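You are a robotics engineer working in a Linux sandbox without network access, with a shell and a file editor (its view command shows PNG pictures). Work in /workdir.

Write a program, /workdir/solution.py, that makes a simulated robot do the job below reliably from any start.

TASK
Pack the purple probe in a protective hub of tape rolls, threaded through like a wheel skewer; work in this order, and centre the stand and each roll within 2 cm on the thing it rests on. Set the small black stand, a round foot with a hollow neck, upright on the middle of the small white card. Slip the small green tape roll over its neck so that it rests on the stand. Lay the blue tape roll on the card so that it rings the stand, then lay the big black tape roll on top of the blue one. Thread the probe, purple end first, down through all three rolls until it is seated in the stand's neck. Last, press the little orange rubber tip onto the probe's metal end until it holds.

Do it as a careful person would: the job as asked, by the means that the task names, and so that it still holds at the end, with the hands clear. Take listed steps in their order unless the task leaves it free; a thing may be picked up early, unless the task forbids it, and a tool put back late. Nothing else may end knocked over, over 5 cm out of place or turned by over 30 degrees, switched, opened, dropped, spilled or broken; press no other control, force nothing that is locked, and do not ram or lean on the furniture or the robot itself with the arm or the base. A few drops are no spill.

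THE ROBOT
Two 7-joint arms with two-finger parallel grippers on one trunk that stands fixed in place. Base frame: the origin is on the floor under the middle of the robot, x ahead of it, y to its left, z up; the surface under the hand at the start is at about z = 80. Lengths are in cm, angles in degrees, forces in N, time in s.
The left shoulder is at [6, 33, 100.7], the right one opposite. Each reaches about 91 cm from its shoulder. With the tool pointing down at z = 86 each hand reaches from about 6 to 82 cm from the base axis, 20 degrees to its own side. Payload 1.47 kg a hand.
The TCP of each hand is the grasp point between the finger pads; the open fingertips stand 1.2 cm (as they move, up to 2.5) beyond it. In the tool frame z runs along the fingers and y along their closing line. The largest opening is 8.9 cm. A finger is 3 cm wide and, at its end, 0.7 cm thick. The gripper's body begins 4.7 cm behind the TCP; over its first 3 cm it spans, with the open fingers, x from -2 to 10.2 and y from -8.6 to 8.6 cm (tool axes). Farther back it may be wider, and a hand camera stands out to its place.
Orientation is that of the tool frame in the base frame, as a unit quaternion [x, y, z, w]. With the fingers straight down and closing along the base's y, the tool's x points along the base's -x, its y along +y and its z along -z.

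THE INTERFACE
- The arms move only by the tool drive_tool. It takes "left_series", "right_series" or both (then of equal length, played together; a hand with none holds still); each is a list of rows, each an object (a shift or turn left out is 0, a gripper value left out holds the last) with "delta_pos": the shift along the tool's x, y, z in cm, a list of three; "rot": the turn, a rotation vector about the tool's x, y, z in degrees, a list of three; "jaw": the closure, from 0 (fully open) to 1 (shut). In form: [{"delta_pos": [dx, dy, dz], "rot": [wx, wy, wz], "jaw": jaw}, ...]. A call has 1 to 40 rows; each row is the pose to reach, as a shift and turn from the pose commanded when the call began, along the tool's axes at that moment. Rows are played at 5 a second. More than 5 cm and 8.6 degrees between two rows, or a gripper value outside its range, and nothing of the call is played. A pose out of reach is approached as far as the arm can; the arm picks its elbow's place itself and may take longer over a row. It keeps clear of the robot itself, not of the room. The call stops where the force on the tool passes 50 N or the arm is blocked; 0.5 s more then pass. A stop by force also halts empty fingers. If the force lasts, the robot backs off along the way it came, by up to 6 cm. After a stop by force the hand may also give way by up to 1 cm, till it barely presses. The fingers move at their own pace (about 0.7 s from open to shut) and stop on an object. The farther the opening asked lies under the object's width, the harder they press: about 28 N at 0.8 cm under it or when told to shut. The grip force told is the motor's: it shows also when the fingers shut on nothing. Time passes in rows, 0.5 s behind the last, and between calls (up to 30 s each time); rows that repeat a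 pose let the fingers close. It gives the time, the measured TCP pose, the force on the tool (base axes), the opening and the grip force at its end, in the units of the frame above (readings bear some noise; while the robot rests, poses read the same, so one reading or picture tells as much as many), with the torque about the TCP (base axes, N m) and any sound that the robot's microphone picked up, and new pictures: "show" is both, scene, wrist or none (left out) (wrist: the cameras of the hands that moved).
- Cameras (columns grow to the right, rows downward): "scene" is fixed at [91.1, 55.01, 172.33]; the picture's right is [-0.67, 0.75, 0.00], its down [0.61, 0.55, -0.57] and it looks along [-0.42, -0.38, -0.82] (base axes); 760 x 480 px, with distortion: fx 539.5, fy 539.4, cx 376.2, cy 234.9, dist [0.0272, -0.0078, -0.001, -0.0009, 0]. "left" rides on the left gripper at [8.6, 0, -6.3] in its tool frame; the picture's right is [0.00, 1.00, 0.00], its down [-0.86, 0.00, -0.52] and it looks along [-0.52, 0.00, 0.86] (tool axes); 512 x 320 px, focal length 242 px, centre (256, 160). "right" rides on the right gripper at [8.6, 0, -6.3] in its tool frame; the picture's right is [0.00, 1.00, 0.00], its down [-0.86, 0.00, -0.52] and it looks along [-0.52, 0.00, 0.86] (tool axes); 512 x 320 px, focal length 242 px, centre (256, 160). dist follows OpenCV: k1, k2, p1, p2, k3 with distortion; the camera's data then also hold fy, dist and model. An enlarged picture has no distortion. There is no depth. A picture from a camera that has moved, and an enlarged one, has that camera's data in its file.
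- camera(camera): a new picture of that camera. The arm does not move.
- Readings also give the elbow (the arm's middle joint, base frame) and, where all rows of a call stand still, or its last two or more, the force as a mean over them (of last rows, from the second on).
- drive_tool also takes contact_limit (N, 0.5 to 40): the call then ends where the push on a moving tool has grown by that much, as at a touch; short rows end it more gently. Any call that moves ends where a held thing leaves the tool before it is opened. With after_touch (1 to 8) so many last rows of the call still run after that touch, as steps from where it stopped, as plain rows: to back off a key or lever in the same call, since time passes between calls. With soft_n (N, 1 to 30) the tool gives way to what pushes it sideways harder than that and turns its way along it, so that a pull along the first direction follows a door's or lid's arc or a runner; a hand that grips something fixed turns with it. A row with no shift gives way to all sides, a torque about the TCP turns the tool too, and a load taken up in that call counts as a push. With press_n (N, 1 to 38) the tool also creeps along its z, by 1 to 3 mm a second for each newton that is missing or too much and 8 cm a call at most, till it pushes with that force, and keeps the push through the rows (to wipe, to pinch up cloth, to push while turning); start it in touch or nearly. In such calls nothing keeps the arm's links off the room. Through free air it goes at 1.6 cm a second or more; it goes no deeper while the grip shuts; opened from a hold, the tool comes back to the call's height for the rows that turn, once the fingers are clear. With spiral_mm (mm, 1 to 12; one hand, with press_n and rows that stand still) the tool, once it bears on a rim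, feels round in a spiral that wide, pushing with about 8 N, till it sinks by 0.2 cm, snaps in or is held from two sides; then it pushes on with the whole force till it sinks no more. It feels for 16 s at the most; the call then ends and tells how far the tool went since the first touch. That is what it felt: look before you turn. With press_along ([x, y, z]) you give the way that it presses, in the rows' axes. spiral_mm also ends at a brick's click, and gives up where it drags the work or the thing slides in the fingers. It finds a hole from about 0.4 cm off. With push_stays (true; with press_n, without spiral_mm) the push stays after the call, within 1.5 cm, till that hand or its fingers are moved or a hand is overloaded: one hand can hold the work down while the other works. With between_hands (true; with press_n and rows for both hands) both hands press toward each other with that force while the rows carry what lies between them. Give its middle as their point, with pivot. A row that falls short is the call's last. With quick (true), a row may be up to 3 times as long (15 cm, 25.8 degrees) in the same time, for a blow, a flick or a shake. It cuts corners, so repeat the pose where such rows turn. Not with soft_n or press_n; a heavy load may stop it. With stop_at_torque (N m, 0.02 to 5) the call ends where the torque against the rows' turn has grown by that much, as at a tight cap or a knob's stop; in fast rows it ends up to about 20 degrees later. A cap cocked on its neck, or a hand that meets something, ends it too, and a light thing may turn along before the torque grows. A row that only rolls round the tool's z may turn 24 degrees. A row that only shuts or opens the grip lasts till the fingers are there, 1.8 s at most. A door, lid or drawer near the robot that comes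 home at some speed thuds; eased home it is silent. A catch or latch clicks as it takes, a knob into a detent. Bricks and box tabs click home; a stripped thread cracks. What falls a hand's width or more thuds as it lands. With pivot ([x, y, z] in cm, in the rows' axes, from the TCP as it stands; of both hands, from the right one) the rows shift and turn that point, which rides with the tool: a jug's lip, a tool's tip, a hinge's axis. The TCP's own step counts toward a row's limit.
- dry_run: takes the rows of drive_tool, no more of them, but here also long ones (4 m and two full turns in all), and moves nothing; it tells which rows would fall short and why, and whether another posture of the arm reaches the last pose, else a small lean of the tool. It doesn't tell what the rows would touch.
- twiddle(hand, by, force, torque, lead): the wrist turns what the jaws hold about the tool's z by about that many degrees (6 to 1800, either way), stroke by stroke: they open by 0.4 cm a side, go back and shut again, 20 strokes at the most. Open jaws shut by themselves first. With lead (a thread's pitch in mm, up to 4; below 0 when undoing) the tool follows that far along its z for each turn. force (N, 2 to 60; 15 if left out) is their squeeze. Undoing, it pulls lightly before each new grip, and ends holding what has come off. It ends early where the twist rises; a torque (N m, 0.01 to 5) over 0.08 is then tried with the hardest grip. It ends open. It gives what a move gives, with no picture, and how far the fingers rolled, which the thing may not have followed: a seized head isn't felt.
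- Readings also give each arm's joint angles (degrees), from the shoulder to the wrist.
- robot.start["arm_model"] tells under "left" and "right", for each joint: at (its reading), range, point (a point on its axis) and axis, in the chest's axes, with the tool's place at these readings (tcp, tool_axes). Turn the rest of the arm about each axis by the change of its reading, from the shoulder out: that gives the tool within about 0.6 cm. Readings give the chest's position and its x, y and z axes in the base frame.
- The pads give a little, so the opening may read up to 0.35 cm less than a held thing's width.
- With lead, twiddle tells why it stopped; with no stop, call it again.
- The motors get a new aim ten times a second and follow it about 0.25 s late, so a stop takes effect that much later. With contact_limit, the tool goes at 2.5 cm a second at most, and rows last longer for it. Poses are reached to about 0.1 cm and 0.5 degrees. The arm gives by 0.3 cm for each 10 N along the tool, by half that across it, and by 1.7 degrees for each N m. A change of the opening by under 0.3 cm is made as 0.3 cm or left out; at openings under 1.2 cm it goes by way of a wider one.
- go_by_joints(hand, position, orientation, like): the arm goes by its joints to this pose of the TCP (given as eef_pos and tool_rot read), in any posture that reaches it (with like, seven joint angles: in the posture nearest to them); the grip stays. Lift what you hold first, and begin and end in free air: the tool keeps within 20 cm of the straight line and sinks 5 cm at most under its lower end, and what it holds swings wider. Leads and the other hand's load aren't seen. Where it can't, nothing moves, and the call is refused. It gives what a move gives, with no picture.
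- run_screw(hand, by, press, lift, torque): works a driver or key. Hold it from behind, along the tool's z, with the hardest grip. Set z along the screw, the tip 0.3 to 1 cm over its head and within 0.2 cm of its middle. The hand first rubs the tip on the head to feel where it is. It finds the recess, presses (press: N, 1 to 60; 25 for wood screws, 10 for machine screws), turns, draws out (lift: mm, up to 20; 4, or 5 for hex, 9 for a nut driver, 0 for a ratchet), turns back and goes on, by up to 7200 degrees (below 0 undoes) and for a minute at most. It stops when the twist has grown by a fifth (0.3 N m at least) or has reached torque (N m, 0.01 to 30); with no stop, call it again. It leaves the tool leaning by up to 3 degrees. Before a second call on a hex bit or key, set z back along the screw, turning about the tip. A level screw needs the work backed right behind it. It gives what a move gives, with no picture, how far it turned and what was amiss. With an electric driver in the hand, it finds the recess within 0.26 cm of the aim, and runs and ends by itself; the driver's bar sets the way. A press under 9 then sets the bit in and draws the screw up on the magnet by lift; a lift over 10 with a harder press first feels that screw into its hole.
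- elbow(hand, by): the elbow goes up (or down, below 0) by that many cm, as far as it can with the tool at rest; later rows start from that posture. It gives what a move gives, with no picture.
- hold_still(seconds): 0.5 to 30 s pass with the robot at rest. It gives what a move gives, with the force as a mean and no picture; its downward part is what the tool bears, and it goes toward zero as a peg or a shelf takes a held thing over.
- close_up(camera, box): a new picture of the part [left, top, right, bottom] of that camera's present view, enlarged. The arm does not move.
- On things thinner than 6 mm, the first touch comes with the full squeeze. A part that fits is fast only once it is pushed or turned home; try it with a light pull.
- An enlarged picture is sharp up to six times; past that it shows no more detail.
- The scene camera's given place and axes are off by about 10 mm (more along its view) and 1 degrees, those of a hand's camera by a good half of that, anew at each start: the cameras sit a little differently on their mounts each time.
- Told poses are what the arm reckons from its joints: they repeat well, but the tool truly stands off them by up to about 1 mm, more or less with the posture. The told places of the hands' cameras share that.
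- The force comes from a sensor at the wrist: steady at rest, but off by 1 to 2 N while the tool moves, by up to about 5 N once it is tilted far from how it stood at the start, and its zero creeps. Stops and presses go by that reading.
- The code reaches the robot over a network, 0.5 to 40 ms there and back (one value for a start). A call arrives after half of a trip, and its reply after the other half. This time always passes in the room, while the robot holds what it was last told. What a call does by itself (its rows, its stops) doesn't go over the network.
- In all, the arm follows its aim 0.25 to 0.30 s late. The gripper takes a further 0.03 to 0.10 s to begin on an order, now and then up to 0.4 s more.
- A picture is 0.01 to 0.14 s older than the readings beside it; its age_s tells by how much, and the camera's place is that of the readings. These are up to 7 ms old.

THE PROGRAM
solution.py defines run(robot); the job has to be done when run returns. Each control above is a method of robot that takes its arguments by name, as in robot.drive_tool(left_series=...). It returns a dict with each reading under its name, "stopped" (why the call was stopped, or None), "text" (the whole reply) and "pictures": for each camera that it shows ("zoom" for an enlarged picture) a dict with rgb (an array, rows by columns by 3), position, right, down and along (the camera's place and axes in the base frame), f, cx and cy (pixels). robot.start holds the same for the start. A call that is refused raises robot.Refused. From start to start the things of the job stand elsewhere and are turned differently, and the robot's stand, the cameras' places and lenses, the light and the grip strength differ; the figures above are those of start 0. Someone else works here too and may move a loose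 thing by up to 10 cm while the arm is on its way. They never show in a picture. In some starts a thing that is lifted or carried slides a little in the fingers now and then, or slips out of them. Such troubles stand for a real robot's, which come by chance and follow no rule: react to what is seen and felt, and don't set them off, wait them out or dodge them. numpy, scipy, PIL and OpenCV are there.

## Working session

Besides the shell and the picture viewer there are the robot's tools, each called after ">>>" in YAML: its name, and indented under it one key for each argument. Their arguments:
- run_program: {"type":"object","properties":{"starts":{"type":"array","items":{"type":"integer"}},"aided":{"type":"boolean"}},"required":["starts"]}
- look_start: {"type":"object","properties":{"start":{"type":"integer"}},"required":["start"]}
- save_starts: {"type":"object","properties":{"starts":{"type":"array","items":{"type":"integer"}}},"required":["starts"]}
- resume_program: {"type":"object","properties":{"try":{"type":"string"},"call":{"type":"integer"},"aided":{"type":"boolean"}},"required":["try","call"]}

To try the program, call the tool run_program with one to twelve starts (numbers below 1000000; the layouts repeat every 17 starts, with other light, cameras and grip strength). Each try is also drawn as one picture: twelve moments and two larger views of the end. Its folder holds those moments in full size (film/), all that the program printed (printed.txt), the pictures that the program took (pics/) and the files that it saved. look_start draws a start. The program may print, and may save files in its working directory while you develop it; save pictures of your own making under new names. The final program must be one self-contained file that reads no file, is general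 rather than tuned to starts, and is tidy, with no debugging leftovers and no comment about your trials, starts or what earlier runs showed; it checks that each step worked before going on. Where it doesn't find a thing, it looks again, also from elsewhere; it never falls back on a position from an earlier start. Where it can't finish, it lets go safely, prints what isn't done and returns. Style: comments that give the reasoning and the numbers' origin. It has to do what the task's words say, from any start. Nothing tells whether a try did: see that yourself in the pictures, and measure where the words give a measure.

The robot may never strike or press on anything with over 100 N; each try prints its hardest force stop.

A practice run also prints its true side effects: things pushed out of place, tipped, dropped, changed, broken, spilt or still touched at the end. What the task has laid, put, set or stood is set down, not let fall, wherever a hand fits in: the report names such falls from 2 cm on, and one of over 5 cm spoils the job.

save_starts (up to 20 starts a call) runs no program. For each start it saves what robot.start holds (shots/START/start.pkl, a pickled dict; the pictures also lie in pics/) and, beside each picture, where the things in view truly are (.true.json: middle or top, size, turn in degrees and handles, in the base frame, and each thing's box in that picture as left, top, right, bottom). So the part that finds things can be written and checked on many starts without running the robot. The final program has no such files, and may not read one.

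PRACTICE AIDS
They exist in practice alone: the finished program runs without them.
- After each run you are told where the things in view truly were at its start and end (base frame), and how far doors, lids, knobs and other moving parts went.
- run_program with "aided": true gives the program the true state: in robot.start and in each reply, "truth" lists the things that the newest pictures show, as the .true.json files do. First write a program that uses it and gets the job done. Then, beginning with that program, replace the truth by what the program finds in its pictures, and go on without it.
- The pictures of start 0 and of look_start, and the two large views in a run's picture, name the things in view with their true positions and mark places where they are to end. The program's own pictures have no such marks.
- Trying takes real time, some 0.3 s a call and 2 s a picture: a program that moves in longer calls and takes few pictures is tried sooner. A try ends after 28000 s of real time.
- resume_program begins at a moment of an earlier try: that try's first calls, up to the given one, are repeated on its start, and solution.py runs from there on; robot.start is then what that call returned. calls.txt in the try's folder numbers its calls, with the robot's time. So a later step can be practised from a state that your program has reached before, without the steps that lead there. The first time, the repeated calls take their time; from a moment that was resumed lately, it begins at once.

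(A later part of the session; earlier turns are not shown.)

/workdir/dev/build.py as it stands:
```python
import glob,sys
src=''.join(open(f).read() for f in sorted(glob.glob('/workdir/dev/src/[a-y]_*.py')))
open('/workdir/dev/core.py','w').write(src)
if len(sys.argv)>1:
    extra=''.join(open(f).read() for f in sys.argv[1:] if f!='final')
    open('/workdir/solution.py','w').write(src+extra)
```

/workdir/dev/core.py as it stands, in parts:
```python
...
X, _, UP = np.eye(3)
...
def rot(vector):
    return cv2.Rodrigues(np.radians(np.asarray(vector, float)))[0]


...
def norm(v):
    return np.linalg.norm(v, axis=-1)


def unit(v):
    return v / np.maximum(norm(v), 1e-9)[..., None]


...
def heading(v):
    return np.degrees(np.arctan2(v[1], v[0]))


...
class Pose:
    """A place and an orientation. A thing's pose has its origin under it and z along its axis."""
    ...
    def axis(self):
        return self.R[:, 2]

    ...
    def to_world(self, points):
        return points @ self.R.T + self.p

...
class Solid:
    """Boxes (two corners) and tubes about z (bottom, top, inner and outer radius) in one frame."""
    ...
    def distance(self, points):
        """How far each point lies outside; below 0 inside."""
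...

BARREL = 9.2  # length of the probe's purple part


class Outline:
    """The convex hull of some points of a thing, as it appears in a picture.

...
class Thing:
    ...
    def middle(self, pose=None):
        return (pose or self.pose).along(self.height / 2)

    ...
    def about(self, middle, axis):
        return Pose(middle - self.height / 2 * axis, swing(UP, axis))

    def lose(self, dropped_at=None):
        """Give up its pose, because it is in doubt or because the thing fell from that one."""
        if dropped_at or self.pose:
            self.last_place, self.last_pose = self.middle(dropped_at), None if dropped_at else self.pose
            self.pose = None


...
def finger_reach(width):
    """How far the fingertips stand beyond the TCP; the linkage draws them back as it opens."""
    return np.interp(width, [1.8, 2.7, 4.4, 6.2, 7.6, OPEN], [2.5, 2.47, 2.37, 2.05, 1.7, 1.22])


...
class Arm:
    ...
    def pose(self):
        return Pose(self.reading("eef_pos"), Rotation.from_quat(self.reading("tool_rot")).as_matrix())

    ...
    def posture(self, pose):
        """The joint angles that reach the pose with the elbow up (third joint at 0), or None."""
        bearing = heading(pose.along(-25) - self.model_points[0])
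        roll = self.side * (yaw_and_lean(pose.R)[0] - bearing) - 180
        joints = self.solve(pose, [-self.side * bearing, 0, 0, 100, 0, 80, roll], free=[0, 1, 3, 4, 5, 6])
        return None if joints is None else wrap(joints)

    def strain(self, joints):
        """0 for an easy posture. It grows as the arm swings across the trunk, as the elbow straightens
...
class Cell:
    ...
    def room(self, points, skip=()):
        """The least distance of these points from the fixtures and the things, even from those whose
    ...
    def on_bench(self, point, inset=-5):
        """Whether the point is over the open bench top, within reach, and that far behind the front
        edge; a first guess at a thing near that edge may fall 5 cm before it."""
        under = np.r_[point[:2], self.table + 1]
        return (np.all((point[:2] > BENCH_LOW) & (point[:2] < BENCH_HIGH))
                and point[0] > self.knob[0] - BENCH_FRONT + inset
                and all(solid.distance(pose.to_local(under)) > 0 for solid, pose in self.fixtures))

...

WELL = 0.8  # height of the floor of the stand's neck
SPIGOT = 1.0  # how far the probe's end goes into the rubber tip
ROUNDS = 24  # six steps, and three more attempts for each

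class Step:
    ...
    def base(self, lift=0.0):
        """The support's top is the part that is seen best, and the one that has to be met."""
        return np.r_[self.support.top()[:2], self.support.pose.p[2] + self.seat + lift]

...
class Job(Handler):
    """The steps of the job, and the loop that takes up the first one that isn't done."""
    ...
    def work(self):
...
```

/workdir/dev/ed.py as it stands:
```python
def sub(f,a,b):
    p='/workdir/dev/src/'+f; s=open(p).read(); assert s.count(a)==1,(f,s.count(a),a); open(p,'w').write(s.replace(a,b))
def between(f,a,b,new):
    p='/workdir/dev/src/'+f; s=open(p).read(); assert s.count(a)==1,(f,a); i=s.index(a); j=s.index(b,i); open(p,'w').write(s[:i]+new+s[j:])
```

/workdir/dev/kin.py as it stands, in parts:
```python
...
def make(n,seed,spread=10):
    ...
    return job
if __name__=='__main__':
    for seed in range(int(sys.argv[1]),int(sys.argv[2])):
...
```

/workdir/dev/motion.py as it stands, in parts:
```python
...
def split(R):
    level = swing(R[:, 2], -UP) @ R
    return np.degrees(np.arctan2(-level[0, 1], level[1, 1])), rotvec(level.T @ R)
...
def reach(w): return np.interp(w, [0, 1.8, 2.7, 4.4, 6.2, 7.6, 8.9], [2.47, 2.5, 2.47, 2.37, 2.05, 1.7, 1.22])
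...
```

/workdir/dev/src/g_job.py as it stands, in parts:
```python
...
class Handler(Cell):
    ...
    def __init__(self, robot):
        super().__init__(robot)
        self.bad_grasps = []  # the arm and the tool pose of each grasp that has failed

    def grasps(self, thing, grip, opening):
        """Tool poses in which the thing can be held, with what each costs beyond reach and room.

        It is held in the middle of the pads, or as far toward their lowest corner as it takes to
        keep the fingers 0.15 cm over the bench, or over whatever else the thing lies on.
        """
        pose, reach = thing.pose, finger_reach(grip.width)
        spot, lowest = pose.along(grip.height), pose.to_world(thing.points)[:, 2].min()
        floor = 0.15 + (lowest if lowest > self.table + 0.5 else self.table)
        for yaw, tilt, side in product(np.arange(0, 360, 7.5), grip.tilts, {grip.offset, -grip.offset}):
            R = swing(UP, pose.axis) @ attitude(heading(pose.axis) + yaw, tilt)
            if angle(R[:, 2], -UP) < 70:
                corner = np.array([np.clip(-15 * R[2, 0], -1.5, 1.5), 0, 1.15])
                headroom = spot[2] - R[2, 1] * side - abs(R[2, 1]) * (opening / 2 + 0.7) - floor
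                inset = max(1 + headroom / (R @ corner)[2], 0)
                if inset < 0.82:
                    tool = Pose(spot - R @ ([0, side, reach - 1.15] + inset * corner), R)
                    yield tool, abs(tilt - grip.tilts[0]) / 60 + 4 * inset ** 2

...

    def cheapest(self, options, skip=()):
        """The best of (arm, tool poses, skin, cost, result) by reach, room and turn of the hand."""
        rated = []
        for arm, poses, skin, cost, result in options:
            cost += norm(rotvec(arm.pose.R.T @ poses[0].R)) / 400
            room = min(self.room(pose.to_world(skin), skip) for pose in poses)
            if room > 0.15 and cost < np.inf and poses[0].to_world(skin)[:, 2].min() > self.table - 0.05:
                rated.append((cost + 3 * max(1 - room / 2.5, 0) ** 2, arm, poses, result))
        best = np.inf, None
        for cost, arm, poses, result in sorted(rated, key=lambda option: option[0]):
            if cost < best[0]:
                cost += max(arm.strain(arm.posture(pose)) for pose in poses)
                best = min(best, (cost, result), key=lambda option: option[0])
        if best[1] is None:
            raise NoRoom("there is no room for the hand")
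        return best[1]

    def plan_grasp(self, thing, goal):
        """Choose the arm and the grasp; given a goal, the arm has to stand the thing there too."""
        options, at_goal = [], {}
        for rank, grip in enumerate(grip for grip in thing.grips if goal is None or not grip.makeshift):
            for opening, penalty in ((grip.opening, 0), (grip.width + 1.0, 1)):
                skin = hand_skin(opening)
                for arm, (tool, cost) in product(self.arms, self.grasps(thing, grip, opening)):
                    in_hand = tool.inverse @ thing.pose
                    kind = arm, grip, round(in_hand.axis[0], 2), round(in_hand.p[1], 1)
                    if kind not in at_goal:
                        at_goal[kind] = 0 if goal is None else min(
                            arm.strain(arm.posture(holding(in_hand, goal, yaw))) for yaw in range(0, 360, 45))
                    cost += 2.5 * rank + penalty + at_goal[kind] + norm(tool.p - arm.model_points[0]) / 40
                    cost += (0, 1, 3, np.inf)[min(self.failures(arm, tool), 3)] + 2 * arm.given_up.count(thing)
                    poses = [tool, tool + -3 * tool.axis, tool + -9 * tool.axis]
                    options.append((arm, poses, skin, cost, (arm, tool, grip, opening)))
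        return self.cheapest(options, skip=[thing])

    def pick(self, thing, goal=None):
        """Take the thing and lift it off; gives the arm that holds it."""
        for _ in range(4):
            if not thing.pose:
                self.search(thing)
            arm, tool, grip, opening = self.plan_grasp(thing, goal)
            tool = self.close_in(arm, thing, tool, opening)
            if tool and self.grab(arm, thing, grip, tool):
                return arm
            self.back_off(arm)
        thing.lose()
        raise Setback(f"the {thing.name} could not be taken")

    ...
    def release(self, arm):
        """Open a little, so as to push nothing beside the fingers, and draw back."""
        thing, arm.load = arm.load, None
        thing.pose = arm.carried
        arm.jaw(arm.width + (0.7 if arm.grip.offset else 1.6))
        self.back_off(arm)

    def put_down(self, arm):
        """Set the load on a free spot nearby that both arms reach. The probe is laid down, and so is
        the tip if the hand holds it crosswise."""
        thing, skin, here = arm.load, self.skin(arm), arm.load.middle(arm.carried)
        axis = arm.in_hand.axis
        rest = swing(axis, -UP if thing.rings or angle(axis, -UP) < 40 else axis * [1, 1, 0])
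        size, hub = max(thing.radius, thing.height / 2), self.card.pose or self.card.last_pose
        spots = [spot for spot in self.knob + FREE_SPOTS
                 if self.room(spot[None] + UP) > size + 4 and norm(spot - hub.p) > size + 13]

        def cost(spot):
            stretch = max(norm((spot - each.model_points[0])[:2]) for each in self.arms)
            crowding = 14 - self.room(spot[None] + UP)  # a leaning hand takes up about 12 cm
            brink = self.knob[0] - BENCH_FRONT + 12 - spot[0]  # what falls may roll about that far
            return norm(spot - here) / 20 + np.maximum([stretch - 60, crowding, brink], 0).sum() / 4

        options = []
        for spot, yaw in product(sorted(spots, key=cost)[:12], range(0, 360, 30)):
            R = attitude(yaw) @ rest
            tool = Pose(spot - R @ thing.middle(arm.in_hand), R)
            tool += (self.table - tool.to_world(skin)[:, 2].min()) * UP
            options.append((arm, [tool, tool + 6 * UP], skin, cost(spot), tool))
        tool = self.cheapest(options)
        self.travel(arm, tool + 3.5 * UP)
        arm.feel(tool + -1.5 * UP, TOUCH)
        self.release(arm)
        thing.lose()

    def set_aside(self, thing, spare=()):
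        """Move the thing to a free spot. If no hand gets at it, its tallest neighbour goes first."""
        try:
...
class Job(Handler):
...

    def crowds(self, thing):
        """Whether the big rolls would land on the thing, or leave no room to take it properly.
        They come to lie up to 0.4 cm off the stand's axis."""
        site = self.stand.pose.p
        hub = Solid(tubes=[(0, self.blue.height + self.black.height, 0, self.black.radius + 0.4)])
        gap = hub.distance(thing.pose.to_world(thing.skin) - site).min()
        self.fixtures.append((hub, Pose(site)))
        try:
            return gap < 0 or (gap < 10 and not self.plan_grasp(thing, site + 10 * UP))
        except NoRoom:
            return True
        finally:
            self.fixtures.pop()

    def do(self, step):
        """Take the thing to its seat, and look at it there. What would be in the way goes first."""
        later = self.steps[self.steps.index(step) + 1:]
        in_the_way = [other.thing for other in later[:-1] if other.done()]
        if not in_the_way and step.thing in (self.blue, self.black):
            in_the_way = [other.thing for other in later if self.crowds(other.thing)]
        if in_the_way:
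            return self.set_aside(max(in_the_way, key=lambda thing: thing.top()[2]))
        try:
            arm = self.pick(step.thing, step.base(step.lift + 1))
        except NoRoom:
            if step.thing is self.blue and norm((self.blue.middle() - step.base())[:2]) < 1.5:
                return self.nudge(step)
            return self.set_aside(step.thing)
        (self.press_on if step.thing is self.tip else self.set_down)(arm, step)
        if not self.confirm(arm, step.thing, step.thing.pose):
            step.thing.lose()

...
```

View /workdir/pics/a.png

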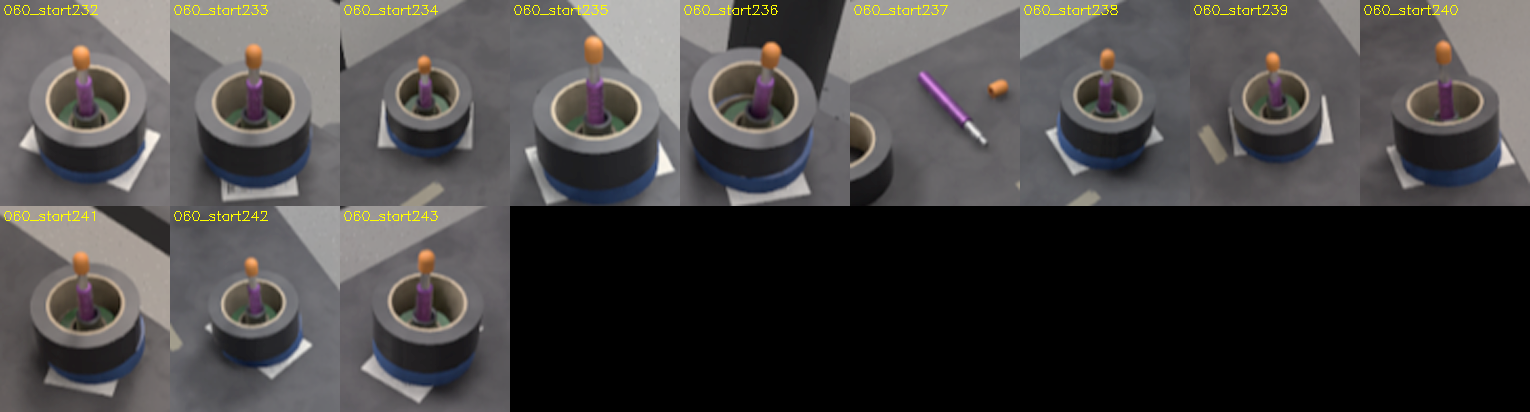

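```bash
cd /workdir/dev; cat > t_237.py <<'EOF'
"""Tip lying in many places and directions round the finished hub (kinematic)."""
import sys,collections
from kin import *
def case(n,seed):
    rng=np.random.default_rng(seed*100+n); job=make(n,0)
    c=job.card.pose.p
    for st in job.steps[:5]: st.thing.pose=Pose(st.base())
    for _ in range(100):
        m=c+rot([0,0,rng.uniform(0,360)])@X*rng.uniform(6.7,16); m[2]=80.8
        ax=rot([0,0,rng.uniform(0,360)])@X
        p=job.tip.about(m,ax); pts=p.to_world(job.tip.points)
        if job.room(pts,[job.tip])>0.05 and job.on_bench(m,1.5): break
    job.tip.pose=p; job.true={t:t.pose for t in job.things}
    return job,m-c,heading(ax)
for seed in range(int(sys.argv[1]),int(sys.argv[2])):
    for n in range(17):
        job,d,h=case(n,seed); out=io.StringIO(); t=time.time()
        with contextlib.redirect_stdout(out):
            try: job.work()
            except Exception as e: print('STUCK',repr(e))
        L=out.getvalue().splitlines()
        print(n,seed,d[:2],'r %.1f'%norm(d[:2]),round(h),'%.0fs'%(time.time()-t),len(L),dict(collections.Counter(l[:22]+l[-8:] for l in L if not l.endswith(': done'))),dict(collections.Counter(job.notes)),flush=True)
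EOF
(timeout 560 python3 t_237.py 0 1 > /tmp/k1.txt 2>&1 &); timeout 560 python3 t_237.py 1 2 > /tmp/k2.txt 2>&1; sleep 20; cat /tmp/k1.txt /tmp/k2.txt | cut -c1-220
```

```text
0 0 [-6. -7.] r 9.2 15 2s 2 {'press the rubber tip o not yet': 1} {}
1 0 [ 9.1 -3. ] r 9.6 152 3s 2 {'press the rubber tip o not yet': 1} {}
2 0 [-0.7  9.5] r 9.5 -67 2s 2 {'press the rubber tip o not yet': 1} {}
3 0 [7.6 4.6] r 8.9 -72 15s 4 {'press the rubber tip o not yet': 1} {}
4 0 [10.7 -4. ] r 11.5 -9 1s 1 {} {}
5 0 [  4.8 -13.4] r 14.2 -174 1s 1 {} {}
6 0 [-4.5 -8.7] r 9.8 -115 1s 1 {} {}
7 0 [1.5 9.4] r 9.5 -46 2s 2 {'press the rubber tip o not yet': 1} {}
8 0 [-7.4 14.1] r 15.9 115 1s 1 {} {}
9 0 [ 6.4 -6.8] r 9.4 -143 14s 4 {'press the rubber tip o not yet': 1} {}
10 0 [ 8.3 -2.4] r 8.6 -62 14s 4 {'press the rubber tip o not yet': 1} {}
11 0 [7.8 8.2] r 11.3 -143 3s 2 {'press the rubber tip o not yet': 1} {}
12 0 [-0.1 15.5] r 15.5 68 1s 1 {} {}
13 0 [  9.7 -11. ] r 14.7 -68 2s 2 {'press the rubber tip o not yet': 1} {}
14 0 [ 4.9 -8.8] r 10.1 -107 1s 1 {} {}
15 0 [ -5.  -13.4] r 14.3 124 1s 1 {} {}
16 0 [-7.2 10.2] r 12.5 8 1s 1 {} {}
0 1 [  6.2 -10.5] r 12.2 104 21s 25 {'press the rubber tip o not yet': 24, "STUCK Stuck('too many othing')": 1} {}
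1 1 [ 9.4 -3.5] r 10.0 -77 2s 2 {'press the rubber tip o not yet': 1} {}
2 1 [ 6.5 10.3] r 12.1 -63 2s 2 {'press the rubber tip o not yet': 1} {}
3 1 [-3.4  8.1] r 8.8 66 0s 1 {} {}
4 1 [  6.9 -11.2] r 13.1 78 1s 1 {} {}
5 1 [-10.3 -12.2] r 15.9 35 2s 2 {'press the rubber tip o not yet': 1} {}
6 1 [ 7.  -0.8] r 7.1 44 27s 6 {'press the rubber tip o not yet': 1} {}
7 1 [-6.6 -9. ] r 11.1 -179 1s 1 {} {}
8 1 [ 7.8 -9.9] r 12.6 42 1s 1 {} {}
9 1 [-6.  10.7] r 12.3 70 1s 1 {} {}
10 1 [10.4 -4.8] r 11.5 -103 1s 1 {} {}
11 1 [4.7 6.8] r 8.3 -178 16s 4 {'press the rubber tip o not yet': 1} {'swing probe': 1}
12 1 [10.8  9.7] r 14.6 -72 1s 1 {} {}
13 1 [7.3 3.5] r 8.1 52 14s 4 {'press the rubber tip o not yet': 1} {}
14 1 [-1.1 -7.9] r 8.0 156 37s 6 {'press the rubber tip o not yet': 1} {}
15 1 [ -3.6 -11.8] r 12.3 -164 1s 1 {} {}
16 1 [ 7.  13.1] r 14.9 -15 1s 1 {} {}
```

```bash
cd /workdir/dev; python3 - <<'EOF'
from ed import *
g='g_job.py'
sub(g,'''        self.bad_grasps = []  # the arm and the tool pose of each grasp that has failed

    def grasps(self, thing, grip, opening):
        """Tool poses in which the thing can be held, with what each costs beyond reach and room.
''','''        self.bad_grasps = []  # the arm and the tool pose of each grasp that has failed
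        self.used_spots = []  # where things have been set aside

    def grasps(self, thing, pose, grip, opening):
        """Tool poses in which the thing, lying so, can be held, with what each costs beyond reach and room.
''')
sub(g,'''        pose, reach = thing.pose, finger_reach(grip.width)
''','''        reach = finger_reach(grip.width)
''')
sub(g,'''    def cheapest(self, options, skip=()):
        """The best of (arm, tool poses, skin, cost, result) by reach, room and turn of the hand."""
''','''    def cheapest(self, options, skip=(), drawback=lambda result: 0):
        """The best of (arm, tool poses, skin, cost, result) by reach, room and turn of the hand.
        The `drawback` is a further cost that takes long to reckon."""
''')
sub(g,'''                cost += max(arm.strain(arm.posture(pose)) for pose in poses)
''','''                cost += max(arm.strain(arm.posture(pose)) for pose in poses)
                cost += drawback(result) if cost < best[0] else 0
''')
sub(g,'''    def plan_grasp(self, thing, goal):
        """Choose the arm and the grasp; given a goal, the arm has to stand the thing there too."""
''','''    def plan_grasp(self, thing, pose, goal, gone=()):
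        """Choose the arm and the grasp; given a goal, the arm has to stand the thing there too.
        The things that will be `gone` by then take up no room."""
''')
sub(g,'''self.grasps(thing, grip, opening)):
                    in_hand = tool.inverse @ thing.pose
''','''self.grasps(thing, pose, grip, opening)):
                    in_hand = tool.inverse @ pose
''')
sub(g,'''        return self.cheapest(options, skip=[thing])

    def pick(''','''        return self.cheapest(options, skip=[thing, *gone])

    def handy(self, thing, pose, site):
        """Whether the thing, lying so, can be taken for its step with the hub built up on that site.
        The big rolls come to lie up to 0.4 cm off the stand's axis."""
        hub = Solid(tubes=[(0, self.blue.height + self.black.height, 0, self.black.radius + 0.4),
                           (0, self.probe.height + 1, 0, self.probe.radius)])
        if hub.distance(pose.to_world(thing.skin) - site).min() < 0:
            return False
        self.fixtures.append((hub, Pose(site)))
        try:
            return bool(self.plan_grasp(thing, pose, site + 10 * UP, gone=self.things[:self.things.index(thing)]))
        except NoRoom:
            return False
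        finally:
            self.fixtures.pop()

    def pick(''')
sub(g,'''self.plan_grasp(thing, goal)
''','''self.plan_grasp(thing, thing.pose, goal)
''')
sub(g,'''        """Set the load on a free spot nearby that both arms reach. The probe is laid down, and so is
        the tip if the hand holds it crosswise."""''','''        """Set the load on a free spot nearby that both arms reach, so that it is handy there. The probe
        is laid down, and so is the tip if the hand holds it crosswise."""''')
sub(g,'''            return norm(spot - here) / 20 + np.maximum([stretch - 60, crowding, brink], 0).sum() / 4
''','''            repeats = sum(norm(spot - used) < 5 for used in self.used_spots)
            return norm(spot - here) / 20 + np.maximum([stretch - 60, crowding, brink], 0).sum() / 4 + repeats
''')
sub(g,'''            options.append((arm, [tool, tool + 6 * UP], skin, cost(spot), tool))
        tool = self.cheapest(options)
''','''            options.append((arm, [tool, tool + 6 * UP], skin, cost(spot), tool))
        tool = self.cheapest(options, drawback=lambda tool: 0 if self.handy(thing, tool @ arm.in_hand, hub.p) else 5)
''')
sub(g,'''        self.release(arm)
        thing.lose()

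    def set_aside''','''        self.release(arm)
        self.used_spots.append(thing.middle())
        thing.lose()

    def set_aside''')
between(g,'''    def crowds(self, thing):''','''    def do(self, step):''','')
sub(g,'''            in_the_way = [other.thing for other in later if self.crowds(other.thing)]
''','''            in_the_way = [thing for thing in (other.thing for other in later)
                          if not self.handy(thing, thing.pose, self.stand.pose.p)]
''')
EOF
grep -n "plan_grasp\|\.grasps(" src/*.py hook.py kin.py; python3 build.py; (timeout 560 python3 t_237.py 0 1 > /tmp/k1.txt 2>&1 &); timeout 560 python3 t_237.py 1 2 > /tmp/k2.txt 2>&1; sleep 5; cat /tmp/k1.txt /tmp/k2.txt | cut -c1-220
```

```text
src/g_job.py:61:    def plan_grasp(self, thing, pose, goal, gone=()):
src/g_job.py:68:                for arm, (tool, cost) in product(self.arms, self.grasps(thing, pose, grip, opening)):
src/g_job.py:89:            return bool(self.plan_grasp(thing, pose, site + 10 * UP, gone=self.things[:self.things.index(thing)]))
src/g_job.py:100:            arm, tool, grip, opening = self.plan_grasp(thing, thing.pose, goal)
hook.py:53:        if name=='plan_grasp': _p('   grasp',r[0].name,r[1].p,np.array(yaw_and_lean(r[1].R)[0]),yaw_and_lean(r[1].R)[1],r[2].height,r[3],'cpu %.1f'%(_time.process_time()-t))
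hook.py:58:for _n in 'calibrate search examine find_fixtures plan_grasp pick grab plan_yaw inspect_support release set_down put_down set_aside press_on tip_holds'.split(): _trace(Job,_n)
0 0 [-6. -7.] r 9.2 15 2s 2 {'press the rubber tip o not yet': 1} {}
1 0 [ 9.1 -3. ] r 9.6 152 3s 2 {'press the rubber tip o not yet': 1} {}
2 0 [-0.7  9.5] r 9.5 -67 2s 2 {'press the rubber tip o not yet': 1} {}
3 0 [7.6 4.6] r 8.9 -72 18s 4 {'press the rubber tip o not yet': 1} {}
4 0 [10.7 -4. ] r 11.5 -9 1s 1 {} {}
5 0 [  4.8 -13.4] r 14.2 -174 1s 1 {} {}
6 0 [-4.5 -8.7] r 9.8 -115 1s 1 {} {}
7 0 [1.5 9.4] r 9.5 -46 2s 2 {'press the rubber tip o not yet': 1} {}
8 0 [-7.4 14.1] r 15.9 115 1s 1 {} {}
9 0 [ 6.4 -6.8] r 9.4 -143 19s 4 {'press the rubber tip o not yet': 1} {}
10 0 [ 8.3 -2.4] r 8.6 -62 20s 4 {'press the rubber tip o not yet': 1} {}
11 0 [7.8 8.2] r 11.3 -143 3s 2 {'press the rubber tip o not yet': 1} {}
12 0 [-0.1 15.5] r 15.5 68 1s 1 {} {}
13 0 [  9.7 -11. ] r 14.7 -68 3s 2 {'press the rubber tip o not yet': 1} {}
14 0 [ 4.9 -8.8] r 10.1 -107 1s 1 {} {}
15 0 [ -5.  -13.4] r 14.3 124 1s 1 {} {}
16 0 [-7.2 10.2] r 12.5 8 1s 1 {} {}
0 1 [  6.2 -10.5] r 12.2 104 4s 4 {'press the rubber tip o not yet': 3} {}
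1 1 [ 9.4 -3.5] r 10.0 -77 2s 2 {'press the rubber tip o not yet': 1} {}
2 1 [ 6.5 10.3] r 12.1 -63 2s 2 {'press the rubber tip o not yet': 1} {}
3 1 [-3.4  8.1] r 8.8 66 0s 1 {} {}
4 1 [  6.9 -11.2] r 13.1 78 1s 1 {} {}
5 1 [-10.3 -12.2] r 15.9 35 2s 2 {'press the rubber tip o not yet': 1} {}
6 1 [ 7.  -0.8] r 7.1 44 36s 6 {'press the rubber tip o not yet': 1} {}
7 1 [-6.6 -9. ] r 11.1 -179 1s 1 {} {}
8 1 [ 7.8 -9.9] r 12.6 42 1s 1 {} {}
9 1 [-6.  10.7] r 12.3 70 1s 1 {} {}
10 1 [10.4 -4.8] r 11.5 -103 1s 1 {} {}
11 1 [4.7 6.8] r 8.3 -178 22s 4 {'press the rubber tip o not yet': 1} {'swing probe': 1}
12 1 [10.8  9.7] r 14.6 -72 1s 1 {} {}
13 1 [7.3 3.5] r 8.1 52 21s 4 {'press the rubber tip o not yet': 1} {}
14 1 [-1.1 -7.9] r 8.0 156 50s 6 {'press the rubber tip o not yet': 1} {}
15 1 [ -3.6 -11.8] r 12.3 -164 1s 1 {} {}
16 1 [ 7.  13.1] r 14.9 -15 1s 1 {} {}
```

```bash
cd /workdir/dev; cat > t_tmp.py <<'EOF'
import sys; sys.argv=['',0,0]
from t_237 import *
job,d,h=case(0,1)
H=Job.handy
def handy(s,thing,pose,site):
    r=H(s,thing,pose,site); print('   handy',thing.name,thing.middle(pose),pose.axis,r); return r
Job.handy=handy
P=Job.plan_grasp
def pg(s,thing,pose,goal,gone=()):
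    try: r=P(s,thing,pose,goal,gone); print('   grasp',thing.middle(pose),pose.axis,goal,r[0].name,r[1].p,r[1].axis,thing.grips.index(r[2])); return r
    except NoRoom: print('   NoRoom',thing.middle(pose),pose.axis,goal); raise
Job.plan_grasp=pg
print(job.card.pose.p); job.work()
EOF
python3 t_tmp.py
```

```text
[55.7  7.7 80. ]
   NoRoom [61.9 -2.8 80.8] [-0.2  1.   0. ] [55.7  7.7 96.9]
   grasp [61.9 -2.8 80.8] [-0.2  1.   0. ] None right [62.  -3.1 83. ] [-0.1  0.4 -0.9] 2
   grasp [ 49.2 -10.3  80.8] [0. 1. 0.] [55.7  7.7 90. ] right [ 48.9 -10.7  83.3] [ 0.1 -0.4 -0.9] 1
   handy rubber tip [ 49.2 -10.3  80.8] [0. 1. 0.] True
press the rubber tip onto the probe: not yet
   NoRoom [ 49.2 -10.3  80.5] [0. 1. 0.] [55.7  7.7 96.9]
   grasp [ 49.2 -10.3  80.5] [0. 1. 0.] None right [ 49.2 -10.6  82.7] [-0.  0. -1.] 2
   grasp [ 49.2 -10.3  80.8] [0. 1. 0.] [55.7  7.7 90. ] right [ 48.9 -10.7  83.3] [ 0.1 -0.4 -0.9] 1
   handy rubber tip [ 49.2 -10.3  80.8] [0. 1. 0.] True
press the rubber tip onto the probe: not yet
   NoRoom [ 49.2 -10.3  80.5] [0. 1. 0.] [55.7  7.7 96.9]
   grasp [ 49.2 -10.3  80.5] [0. 1. 0.] None right [ 49.2 -10.6  82.7] [-0.  0. -1.] 2
   grasp [ 49.2 -16.3  80.8] [0. 1. 0.] [55.7  7.7 90. ] right [ 49.2 -16.5  83. ] [-0.  -0.4 -0.9] 1
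   handy rubber tip [ 49.2 -16.3  80.8] [0. 1. 0.] True
press the rubber tip onto the probe: not yet
   grasp [ 49.2 -16.3  80.5] [0. 1. 0.] [55.7  7.7 96.9] right [ 49.2 -16.7  83. ] [ 0.  -0.4 -0.9] 1
press the rubber tip onto the probe: done
```

```bash
cd /workdir/dev; python3 - <<'EOF'
from ed import *
g='g_job.py'
between(g,'''    def handy(self, thing, pose, site):''','''        if hub.distance(''','''    def handy(self, thing, pose, site, spare):
        """Whether the thing, lying so, can be taken for its step with the hub built up on that site,
        and with so much room to spare."""
        hub = Solid(tubes=[(0, self.blue.height + self.black.height + spare, 0, self.black.radius + spare),
                           (0, WELL + self.probe.height + spare, 0, self.probe.radius + spare)])
''')
sub(g,'''        tool = self.cheapest(options, drawback=lambda tool: 0 if self.handy(thing, tool @ arm.in_hand, hub.p) else 5)
''','''        tool = self.cheapest(options, drawback=lambda tool: 5 * (not self.handy(thing, tool @ arm.in_hand, hub.p, 2.5)))
''')
sub(g,'''            in_the_way = [thing for thing in (other.thing for other in later)
                          if not self.handy(thing, thing.pose, self.stand.pose.p)]
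''','''            # The big rolls come to lie up to 0.4 cm off the stand's axis.
            in_the_way = [other.thing for other in later
                          if not self.handy(other.thing, other.thing.pose, self.stand.pose.p, 0.4)]
''')
sub(g,'''WELL = 0.8  # height of the floor of the stand's neck
SPIGOT = 1.0  # how far the probe's end goes into the rubber tip
''','')
sub('b_things.py','''

BARREL = 9.2  # length of the probe's purple part
''','''
BARREL = 9.2  # length of the probe's purple part
WELL = 0.8  # height of the floor of the stand's neck
SPIGOT = 1.0  # how far the probe's end goes into the rubber tip
''')
EOF
python3 build.py; awk 'length>120{print FILENAME": "FNR}' core.py; (timeout 570 python3 t_237.py 1 3 > /tmp/k1.txt 2>&1 &); timeout 570 python3 t_237.py 3 5 > /tmp/k2.txt 2>&1; sleep 5; cat /tmp/k1.txt /tmp/k2.txt | grep -v "s 1 {} {}" | cut -c1-220
```

```text
0 1 [  6.2 -10.5] r 12.2 104 3s 2 {'press the rubber tip o not yet': 1} {}
1 1 [ 9.4 -3.5] r 10.0 -77 3s 2 {'press the rubber tip o not yet': 1} {}
2 1 [ 6.5 10.3] r 12.1 -63 2s 2 {'press the rubber tip o not yet': 1} {}
5 1 [-10.3 -12.2] r 15.9 35 2s 2 {'press the rubber tip o not yet': 1} {}
6 1 [ 7.  -0.8] r 7.1 44 37s 6 {'press the rubber tip o not yet': 1} {}
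11 1 [4.7 6.8] r 8.3 -178 22s 4 {'press the rubber tip o not yet': 1} {'swing probe': 1}
13 1 [7.3 3.5] r 8.1 52 21s 4 {'press the rubber tip o not yet': 1} {}
14 1 [-1.1 -7.9] r 8.0 156 51s 6 {'press the rubber tip o not yet': 1} {}
1 2 [11.7 -0.7] r 11.7 176 2s 2 {'press the rubber tip o not yet': 1} {}
3 2 [ 1.9 -9.7] r 9.9 31 3s 2 {'press the rubber tip o not yet': 1} {}
4 2 [8.6 3.3] r 9.2 -10 2s 2 {'press the rubber tip o not yet': 1} {}
7 2 [-1.9 11.1] r 11.3 -42 3s 2 {'press the rubber tip o not yet': 1} {}
8 2 [12.5 -3.7] r 13.0 75 3s 2 {'press the rubber tip o not yet': 1} {}
9 2 [-2.6 11.8] r 12.1 -113 3s 2 {'press the rubber tip o not yet': 1} {}
11 2 [-6.1 -7.6] r 9.7 -2 3s 2 {'press the rubber tip o not yet': 1} {}
12 2 [ 1.9 -8.1] r 8.3 50 21s 4 {'press the rubber tip o not yet': 1} {}
3 3 [ 2.3 10.3] r 10.6 -69 4s 2 {'press the rubber tip o not yet': 1} {}
7 3 [ 7.3 -5.1] r 8.9 43 27s 4 {'press the rubber tip o not yet': 1} {}
8 3 [ -4.6 -10.9] r 11.8 -54 2s 1 {} {'swing rubber tip': 1}
9 3 [0.8 7.2] r 7.3 -6 39s 6 {'press the rubber tip o not yet': 1} {}
10 3 [-3.7 -8.3] r 9.1 89 3s 2 {'press the rubber tip o not yet': 1} {}
11 3 [7.  9.7] r 11.9 -129 2s 2 {'press the rubber tip o not yet': 1} {}
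15 3 [  3.3 -14.5] r 14.9 115 3s 2 {'press the rubber tip o not yet': 1} {}
16 3 [ 7.2 -0.2] r 7.2 -13 21s 4 {'press the rubber tip o not yet': 1} {}
1 4 [-3.6 -9.6] r 10.3 21 2s 2 {'press the rubber tip o not yet': 1} {}
6 4 [6.7 3.3] r 7.4 -7 39s 6 {'press the rubber tip o not yet': 1} {}
7 4 [4.9 7.7] r 9.1 -7 20s 4 {'press the rubber tip o not yet': 1} {}
8 4 [-7.1 -5.1] r 8.7 76 22s 4 {'press the rubber tip o not yet': 1} {}
9 4 [-3.7  9.3] r 10.0 4 3s 2 {'press the rubber tip o not yet': 1} {}
12 4 [ -3.4 -10.8] r 11.4 58 2s 2 {'press the rubber tip o not yet': 1} {}
13 4 [10.8  3.2] r 11.2 12 2s 2 {'press the rubber tip o not yet': 1} {}
```

```bash
cd /workdir/dev; cat > t_tmp.py <<'EOF'
import sys; sys.argv=['',0,0]
from t_237 import *
job,d,h=case(6,1)
def timed(name):
    f=getattr(Job,name)
    def g(s,*a,**k):
        t=time.time()
        try: r=f(s,*a,**k); return r
        except Exception as e: r=repr(e); raise
        finally:
            if time.time()-t>0.5: print('   ',name,[getattr(x,'name','') for x in a],'%.1f'%(time.time()-t),r if isinstance(r,(bool,str)) else r is not None,'LOADED' if any(a.load for a in s.arms) else '')
    setattr(Job,name,g)
for n in 'handy plan_grasp route put_down plan_yaw'.split(): timed(n)
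job.work()
EOF
python3 t_tmp.py
```

```text
    plan_grasp ['probe', '', ''] 5.5 True 
    put_down ['left'] 1.1 False 
    plan_grasp ['black roll', '', ''] 6.3 True 
    plan_grasp ['black roll', '', ''] 1.1 True LOADED
    handy ['black roll', '', '', ''] 1.1 True LOADED
    put_down ['right'] 1.7 False 
    plan_grasp ['green roll', '', ''] 4.1 True 
    plan_grasp ['green roll', '', ''] 0.7 True LOADED
    handy ['green roll', '', '', ''] 0.7 True LOADED
    put_down ['right'] 1.2 False 
    plan_grasp ['blue roll', '', ''] 7.6 True 
    plan_grasp ['blue roll', '', ''] 1.4 True LOADED
    handy ['blue roll', '', '', ''] 1.4 True LOADED
    put_down ['right'] 2.0 False 
    put_down ['right'] 1.6 False 
press the rubber tip onto the probe: not yet
    plan_grasp ['green roll', '', ''] 0.7 True 
slip the green roll over its neck: done
    plan_grasp ['black roll', '', ''] 1.1 True 
    handy ['black roll', '', '', ''] 1.1 True 
    plan_grasp ['blue roll', '', ''] 1.4 True 
lay the blue roll round the stand: done
    plan_grasp ['black roll', '', ''] 1.2 True 
lay the black roll on the blue one: done
seat the probe in the neck: done
press the rubber tip onto the probe: done
```

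```bash
cd /workdir/dev; cat > t_fuzz.py <<'EOF'
"""A thing dropped at random before its step (kinematic)."""
import sys,collections
from kin import *
def case(n,seed):
    rng=np.random.default_rng(seed*100+n); job=make(n,seed if rng.random()<0.5 else 0)
    c=job.card.pose.p; k=int(rng.choice(6,p=[.2,.15,.1,.1,.3,.15])); th=job.steps[k].thing; home=th.middle()
    for st in job.steps[:k]: st.thing.pose=Pose(st.base())
    for _ in range(300):
        t=rng.uniform(0,1)**2; m=c+(home-c)*t+rot([0,0,rng.uniform(0,360)])@X*rng.uniform(0,12)
        lying=th in(job.probe,job.tip) or (th is job.stand and rng.random()<0.6)
        ax=rot([0,0,rng.uniform(0,360)])@X if lying else UP
        if lying and th is job.stand: ax=unit(ax-0.47*UP)
        p=th.about(m,ax); p=p+(80-p.to_world(th.points)[:,2].min())*UP; pts=p.to_world(th.skin)
        if job.room(pts,[th])>0.05 and job.on_bench(m,max(th.radius,2)) and (k>0 or norm((m-c)[:2])>9): break
    th.pose=p; job.true={t:t.pose for t in job.things}
    return job,th,m-c,heading(ax)
if __name__=='__main__':
  for seed in range(int(sys.argv[1]),int(sys.argv[2])):
    for n in range(17):
        job,th,d,h=case(n,seed); out=io.StringIO(); t=time.time()
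        with contextlib.redirect_stdout(out):
            try: job.work()
            except Exception as e: print('STUCK',repr(e))
        L=[l for l in out.getvalue().splitlines() if not l.endswith(': done')]
        if len(L)>1 or job.notes: print(n,seed,th.name,d[:2],'r %.1f'%norm(d[:2]),round(h),'%.0fs'%(time.time()-t),dict(collections.Counter(L)),dict(collections.Counter(job.notes)),flush=True)
    print('seed',seed,'through',flush=True)
EOF
(timeout 1500 python3 t_fuzz.py 1 7 > /tmp/k1.txt 2>&1 &); timeout 1500 python3 t_fuzz.py 7 13 > /tmp/k2.txt 2>&1; sleep 60; cat /tmp/k1.txt /tmp/k2.txt | cut -c1-300
```

```text
Still running in the background as job /tmp/bash_jobs.1000/a3624d1d305a (pid 15573).
```

```bash
sleep 200; cat /tmp/k1.txt /tmp/k2.txt | cut -c1-330
```

```text
11 1 stand [15.2  0.8] r 15.2 -102 9s {'no hand gets at the stand; trying again': 24, "STUCK Stuck('too many attempts came to nothing')": 1} {}
12 1 probe [ -1.1 -18. ] r 18.0 179 5s {} {'short:release/back_off/line': 1}
13 1 stand [14.4 -6.5] r 15.8 -33 9s {'no hand gets at the stand; trying again': 24, "STUCK Stuck('too many attempts came to nothing')": 1} {}
14 1 stand [25.8  5.4] r 26.4 180 9s {'no hand gets at the stand; trying again': 24, "STUCK Stuck('too many attempts came to nothing')": 1} {}
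seed 1 through
13 2 probe [-2.6 -9.3] r 9.6 18 7s {'seat the probe in the neck: not yet': 1} {'swing probe': 1}
15 2 stand [11.5 -6.4] r 13.1 83 9s {'no hand gets at the stand; trying again': 24, "STUCK Stuck('too many attempts came to nothing')": 1} {}
seed 2 through
7 3 probe [ 1.9 -9.1] r 9.3 43 7s {'seat the probe in the neck: not yet': 1} {'swing probe': 1}
14 3 probe [ -2.3 -11.9] r 12.1 96 8s {'seat the probe in the neck: not yet': 1} {'swing probe': 1}
seed 3 through
6 4 stand [24.9 -1.1] r 25.0 -168 9s {'no hand gets at the stand; trying again': 24, "STUCK Stuck('too many attempts came to nothing')": 1} {}
seed 4 through
1 5 probe [-10.9  -5.4] r 12.2 -2 7s {'seat the probe in the neck: not yet': 1} {'swing probe': 1}
5 5 probe [-4.6  8.4] r 9.6 -117 7s {'seat the probe in the neck: not yet': 1} {'swing probe': 1}
seed 5 through
4 6 stand [ 0.1 10.6] r 10.6 -13 9s {'no hand gets at the stand; trying again': 24, "STUCK Stuck('too many attempts came to nothing')": 1} {}
6 6 probe [ 2.1 -6.9] r 7.2 1 7s {'seat the probe in the neck: not yet': 1} {'swing probe': 1}
8 6 probe [-10.7   3.8] r 11.3 -58 8s {'seat the probe in the neck: not yet': 1} {'swing probe': 1}
seed 6 through
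1 7 rubber tip [17.5 -1.2] r 17.5 108 1s {} {'swing rubber tip': 1}
7 7 probe [ -3.5 -12.3] r 12.8 106 8s {'seat the probe in the neck: not yet': 1} {'swing probe': 1}
12 7 stand [13.6 -5.3] r 14.6 41 15s {'no hand gets at the stand; trying again': 24, "STUCK Stuck('too many attempts came to nothing')": 1} {}
13 7 black roll [ -4.7 -34.4] r 34.7 0 11s {} {'swing probe': 1}
15 7 stand [14.2 -9.5] r 17.0 -111 9s {'no hand gets at the stand; trying again': 24, "STUCK Stuck('too many attempts came to nothing')": 1} {}
seed 7 through
0 8 stand [11.6 -5.3] r 12.8 -7 10s {'no hand gets at the stand; trying again': 24, "STUCK Stuck('too many attempts came to nothing')": 1} {}
5 8 stand [22.1 -3.1] r 22.3 0 19s {} {'swing stand': 1}
6 8 stand [12.8  0.9] r 12.8 -64 9s {'no hand gets at the stand; trying again': 24, "STUCK Stuck('too many attempts came to nothing')": 1} {}
14 8 stand [13.2  7.6] r 15.2 -169 16s {'no hand gets at the stand; trying again': 24, "STUCK Stuck('too many attempts came to nothing')": 1} {'swing green roll': 1}
seed 8 through
0 9 stand [18.1  6.7] r 19.3 -69 9s {'no hand gets at the stand; trying again': 24, "STUCK Stuck('too many attempts came to nothing')": 1} {}
5 9 probe [-5.8 -5.1] r 7.7 114 7s {'seat the probe in the neck: not yet': 1} {'swing probe': 1}
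7 9 stand [ 2.4 12. ] r 12.2 179 70s {'no hand gets at the stand; trying again': 24, "STUCK Stuck('too many attempts came to nothing')": 1} {}
11 9 green roll [-1.6  8.4] r 8.6 0 15s {} {'swing probe': 1}
15 9 stand [ 15.4 -11. ] r 18.9 -3 9s {'no hand gets at the stand; trying again': 24, "STUCK Stuck('too many attempts came to nothing')": 1} {}
seed 9 through
1 10 stand [ 5.4 13.7] r 14.8 130 9s {'no hand gets at the stand; trying again': 24, "STUCK Stuck('too many attempts came to nothing')": 1} {}
6 10 probe [-2.6 -6.6] r 7.1 167 7s {'seat the probe in the neck: not yet': 1} {'swing probe': 1}
seed 10 through
1 11 stand [10.8  5.4] r 12.1 -107 10s {'no hand gets at the stand; trying again': 24, "STUCK Stuck('too many attempts came to nothing')": 1} {}
2 11 stand [16.8 16.3] r 23.5 -151 20s {'no hand gets at the stand; trying again': 24, "STUCK Stuck('too many attempts came to nothing')": 1} {}
3 11 probe [ -6.1 -10.3] r 11.9 82 7s {'seat the probe in the neck: not yet': 1} {'swing probe': 1}
8 11 probe [-4.3 -8.2] r 9.3 2 8s {'seat the probe in the neck: not yet': 1} {'swing probe': 1}
10 11 probe [-4.1  8.1] r 9.1 -135 8s {'seat the probe in the neck: not yet': 1} {'swing probe': 1, 'short:release/back_off/line': 1}
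11 11 probe [ -4.2 -11.9] r 12.6 -127 5s {} {'swing probe': 1}
seed 11 through
0 12 stand [8.2 4.4] r 9.3 112 10s {'no hand gets at the stand; trying again': 24, "STUCK Stuck('too many attempts came to nothing')": 1} {}
3 12 probe [7.9 8.4] r 11.5 72 6s {} {'swing probe': 1}
4 12 stand [ 1.7 10.5] r 10.6 34 9s {'no hand gets at the stand; trying again': 24, "STUCK Stuck('too many attempts came to nothing')": 1} {}
5 12 stand [16.8  4.8] r 17.5 14 9s {'no hand gets at the stand; trying again': 24, "STUCK Stuck('too many attempts came to nothing')": 1} {}
13 12 stand [13.3  2. ] r 13.4 -163 9s {'no hand gets at the stand; trying again': 24, "STUCK Stuck('too many attempts came to nothing')": 1} {}
seed 12 through
```

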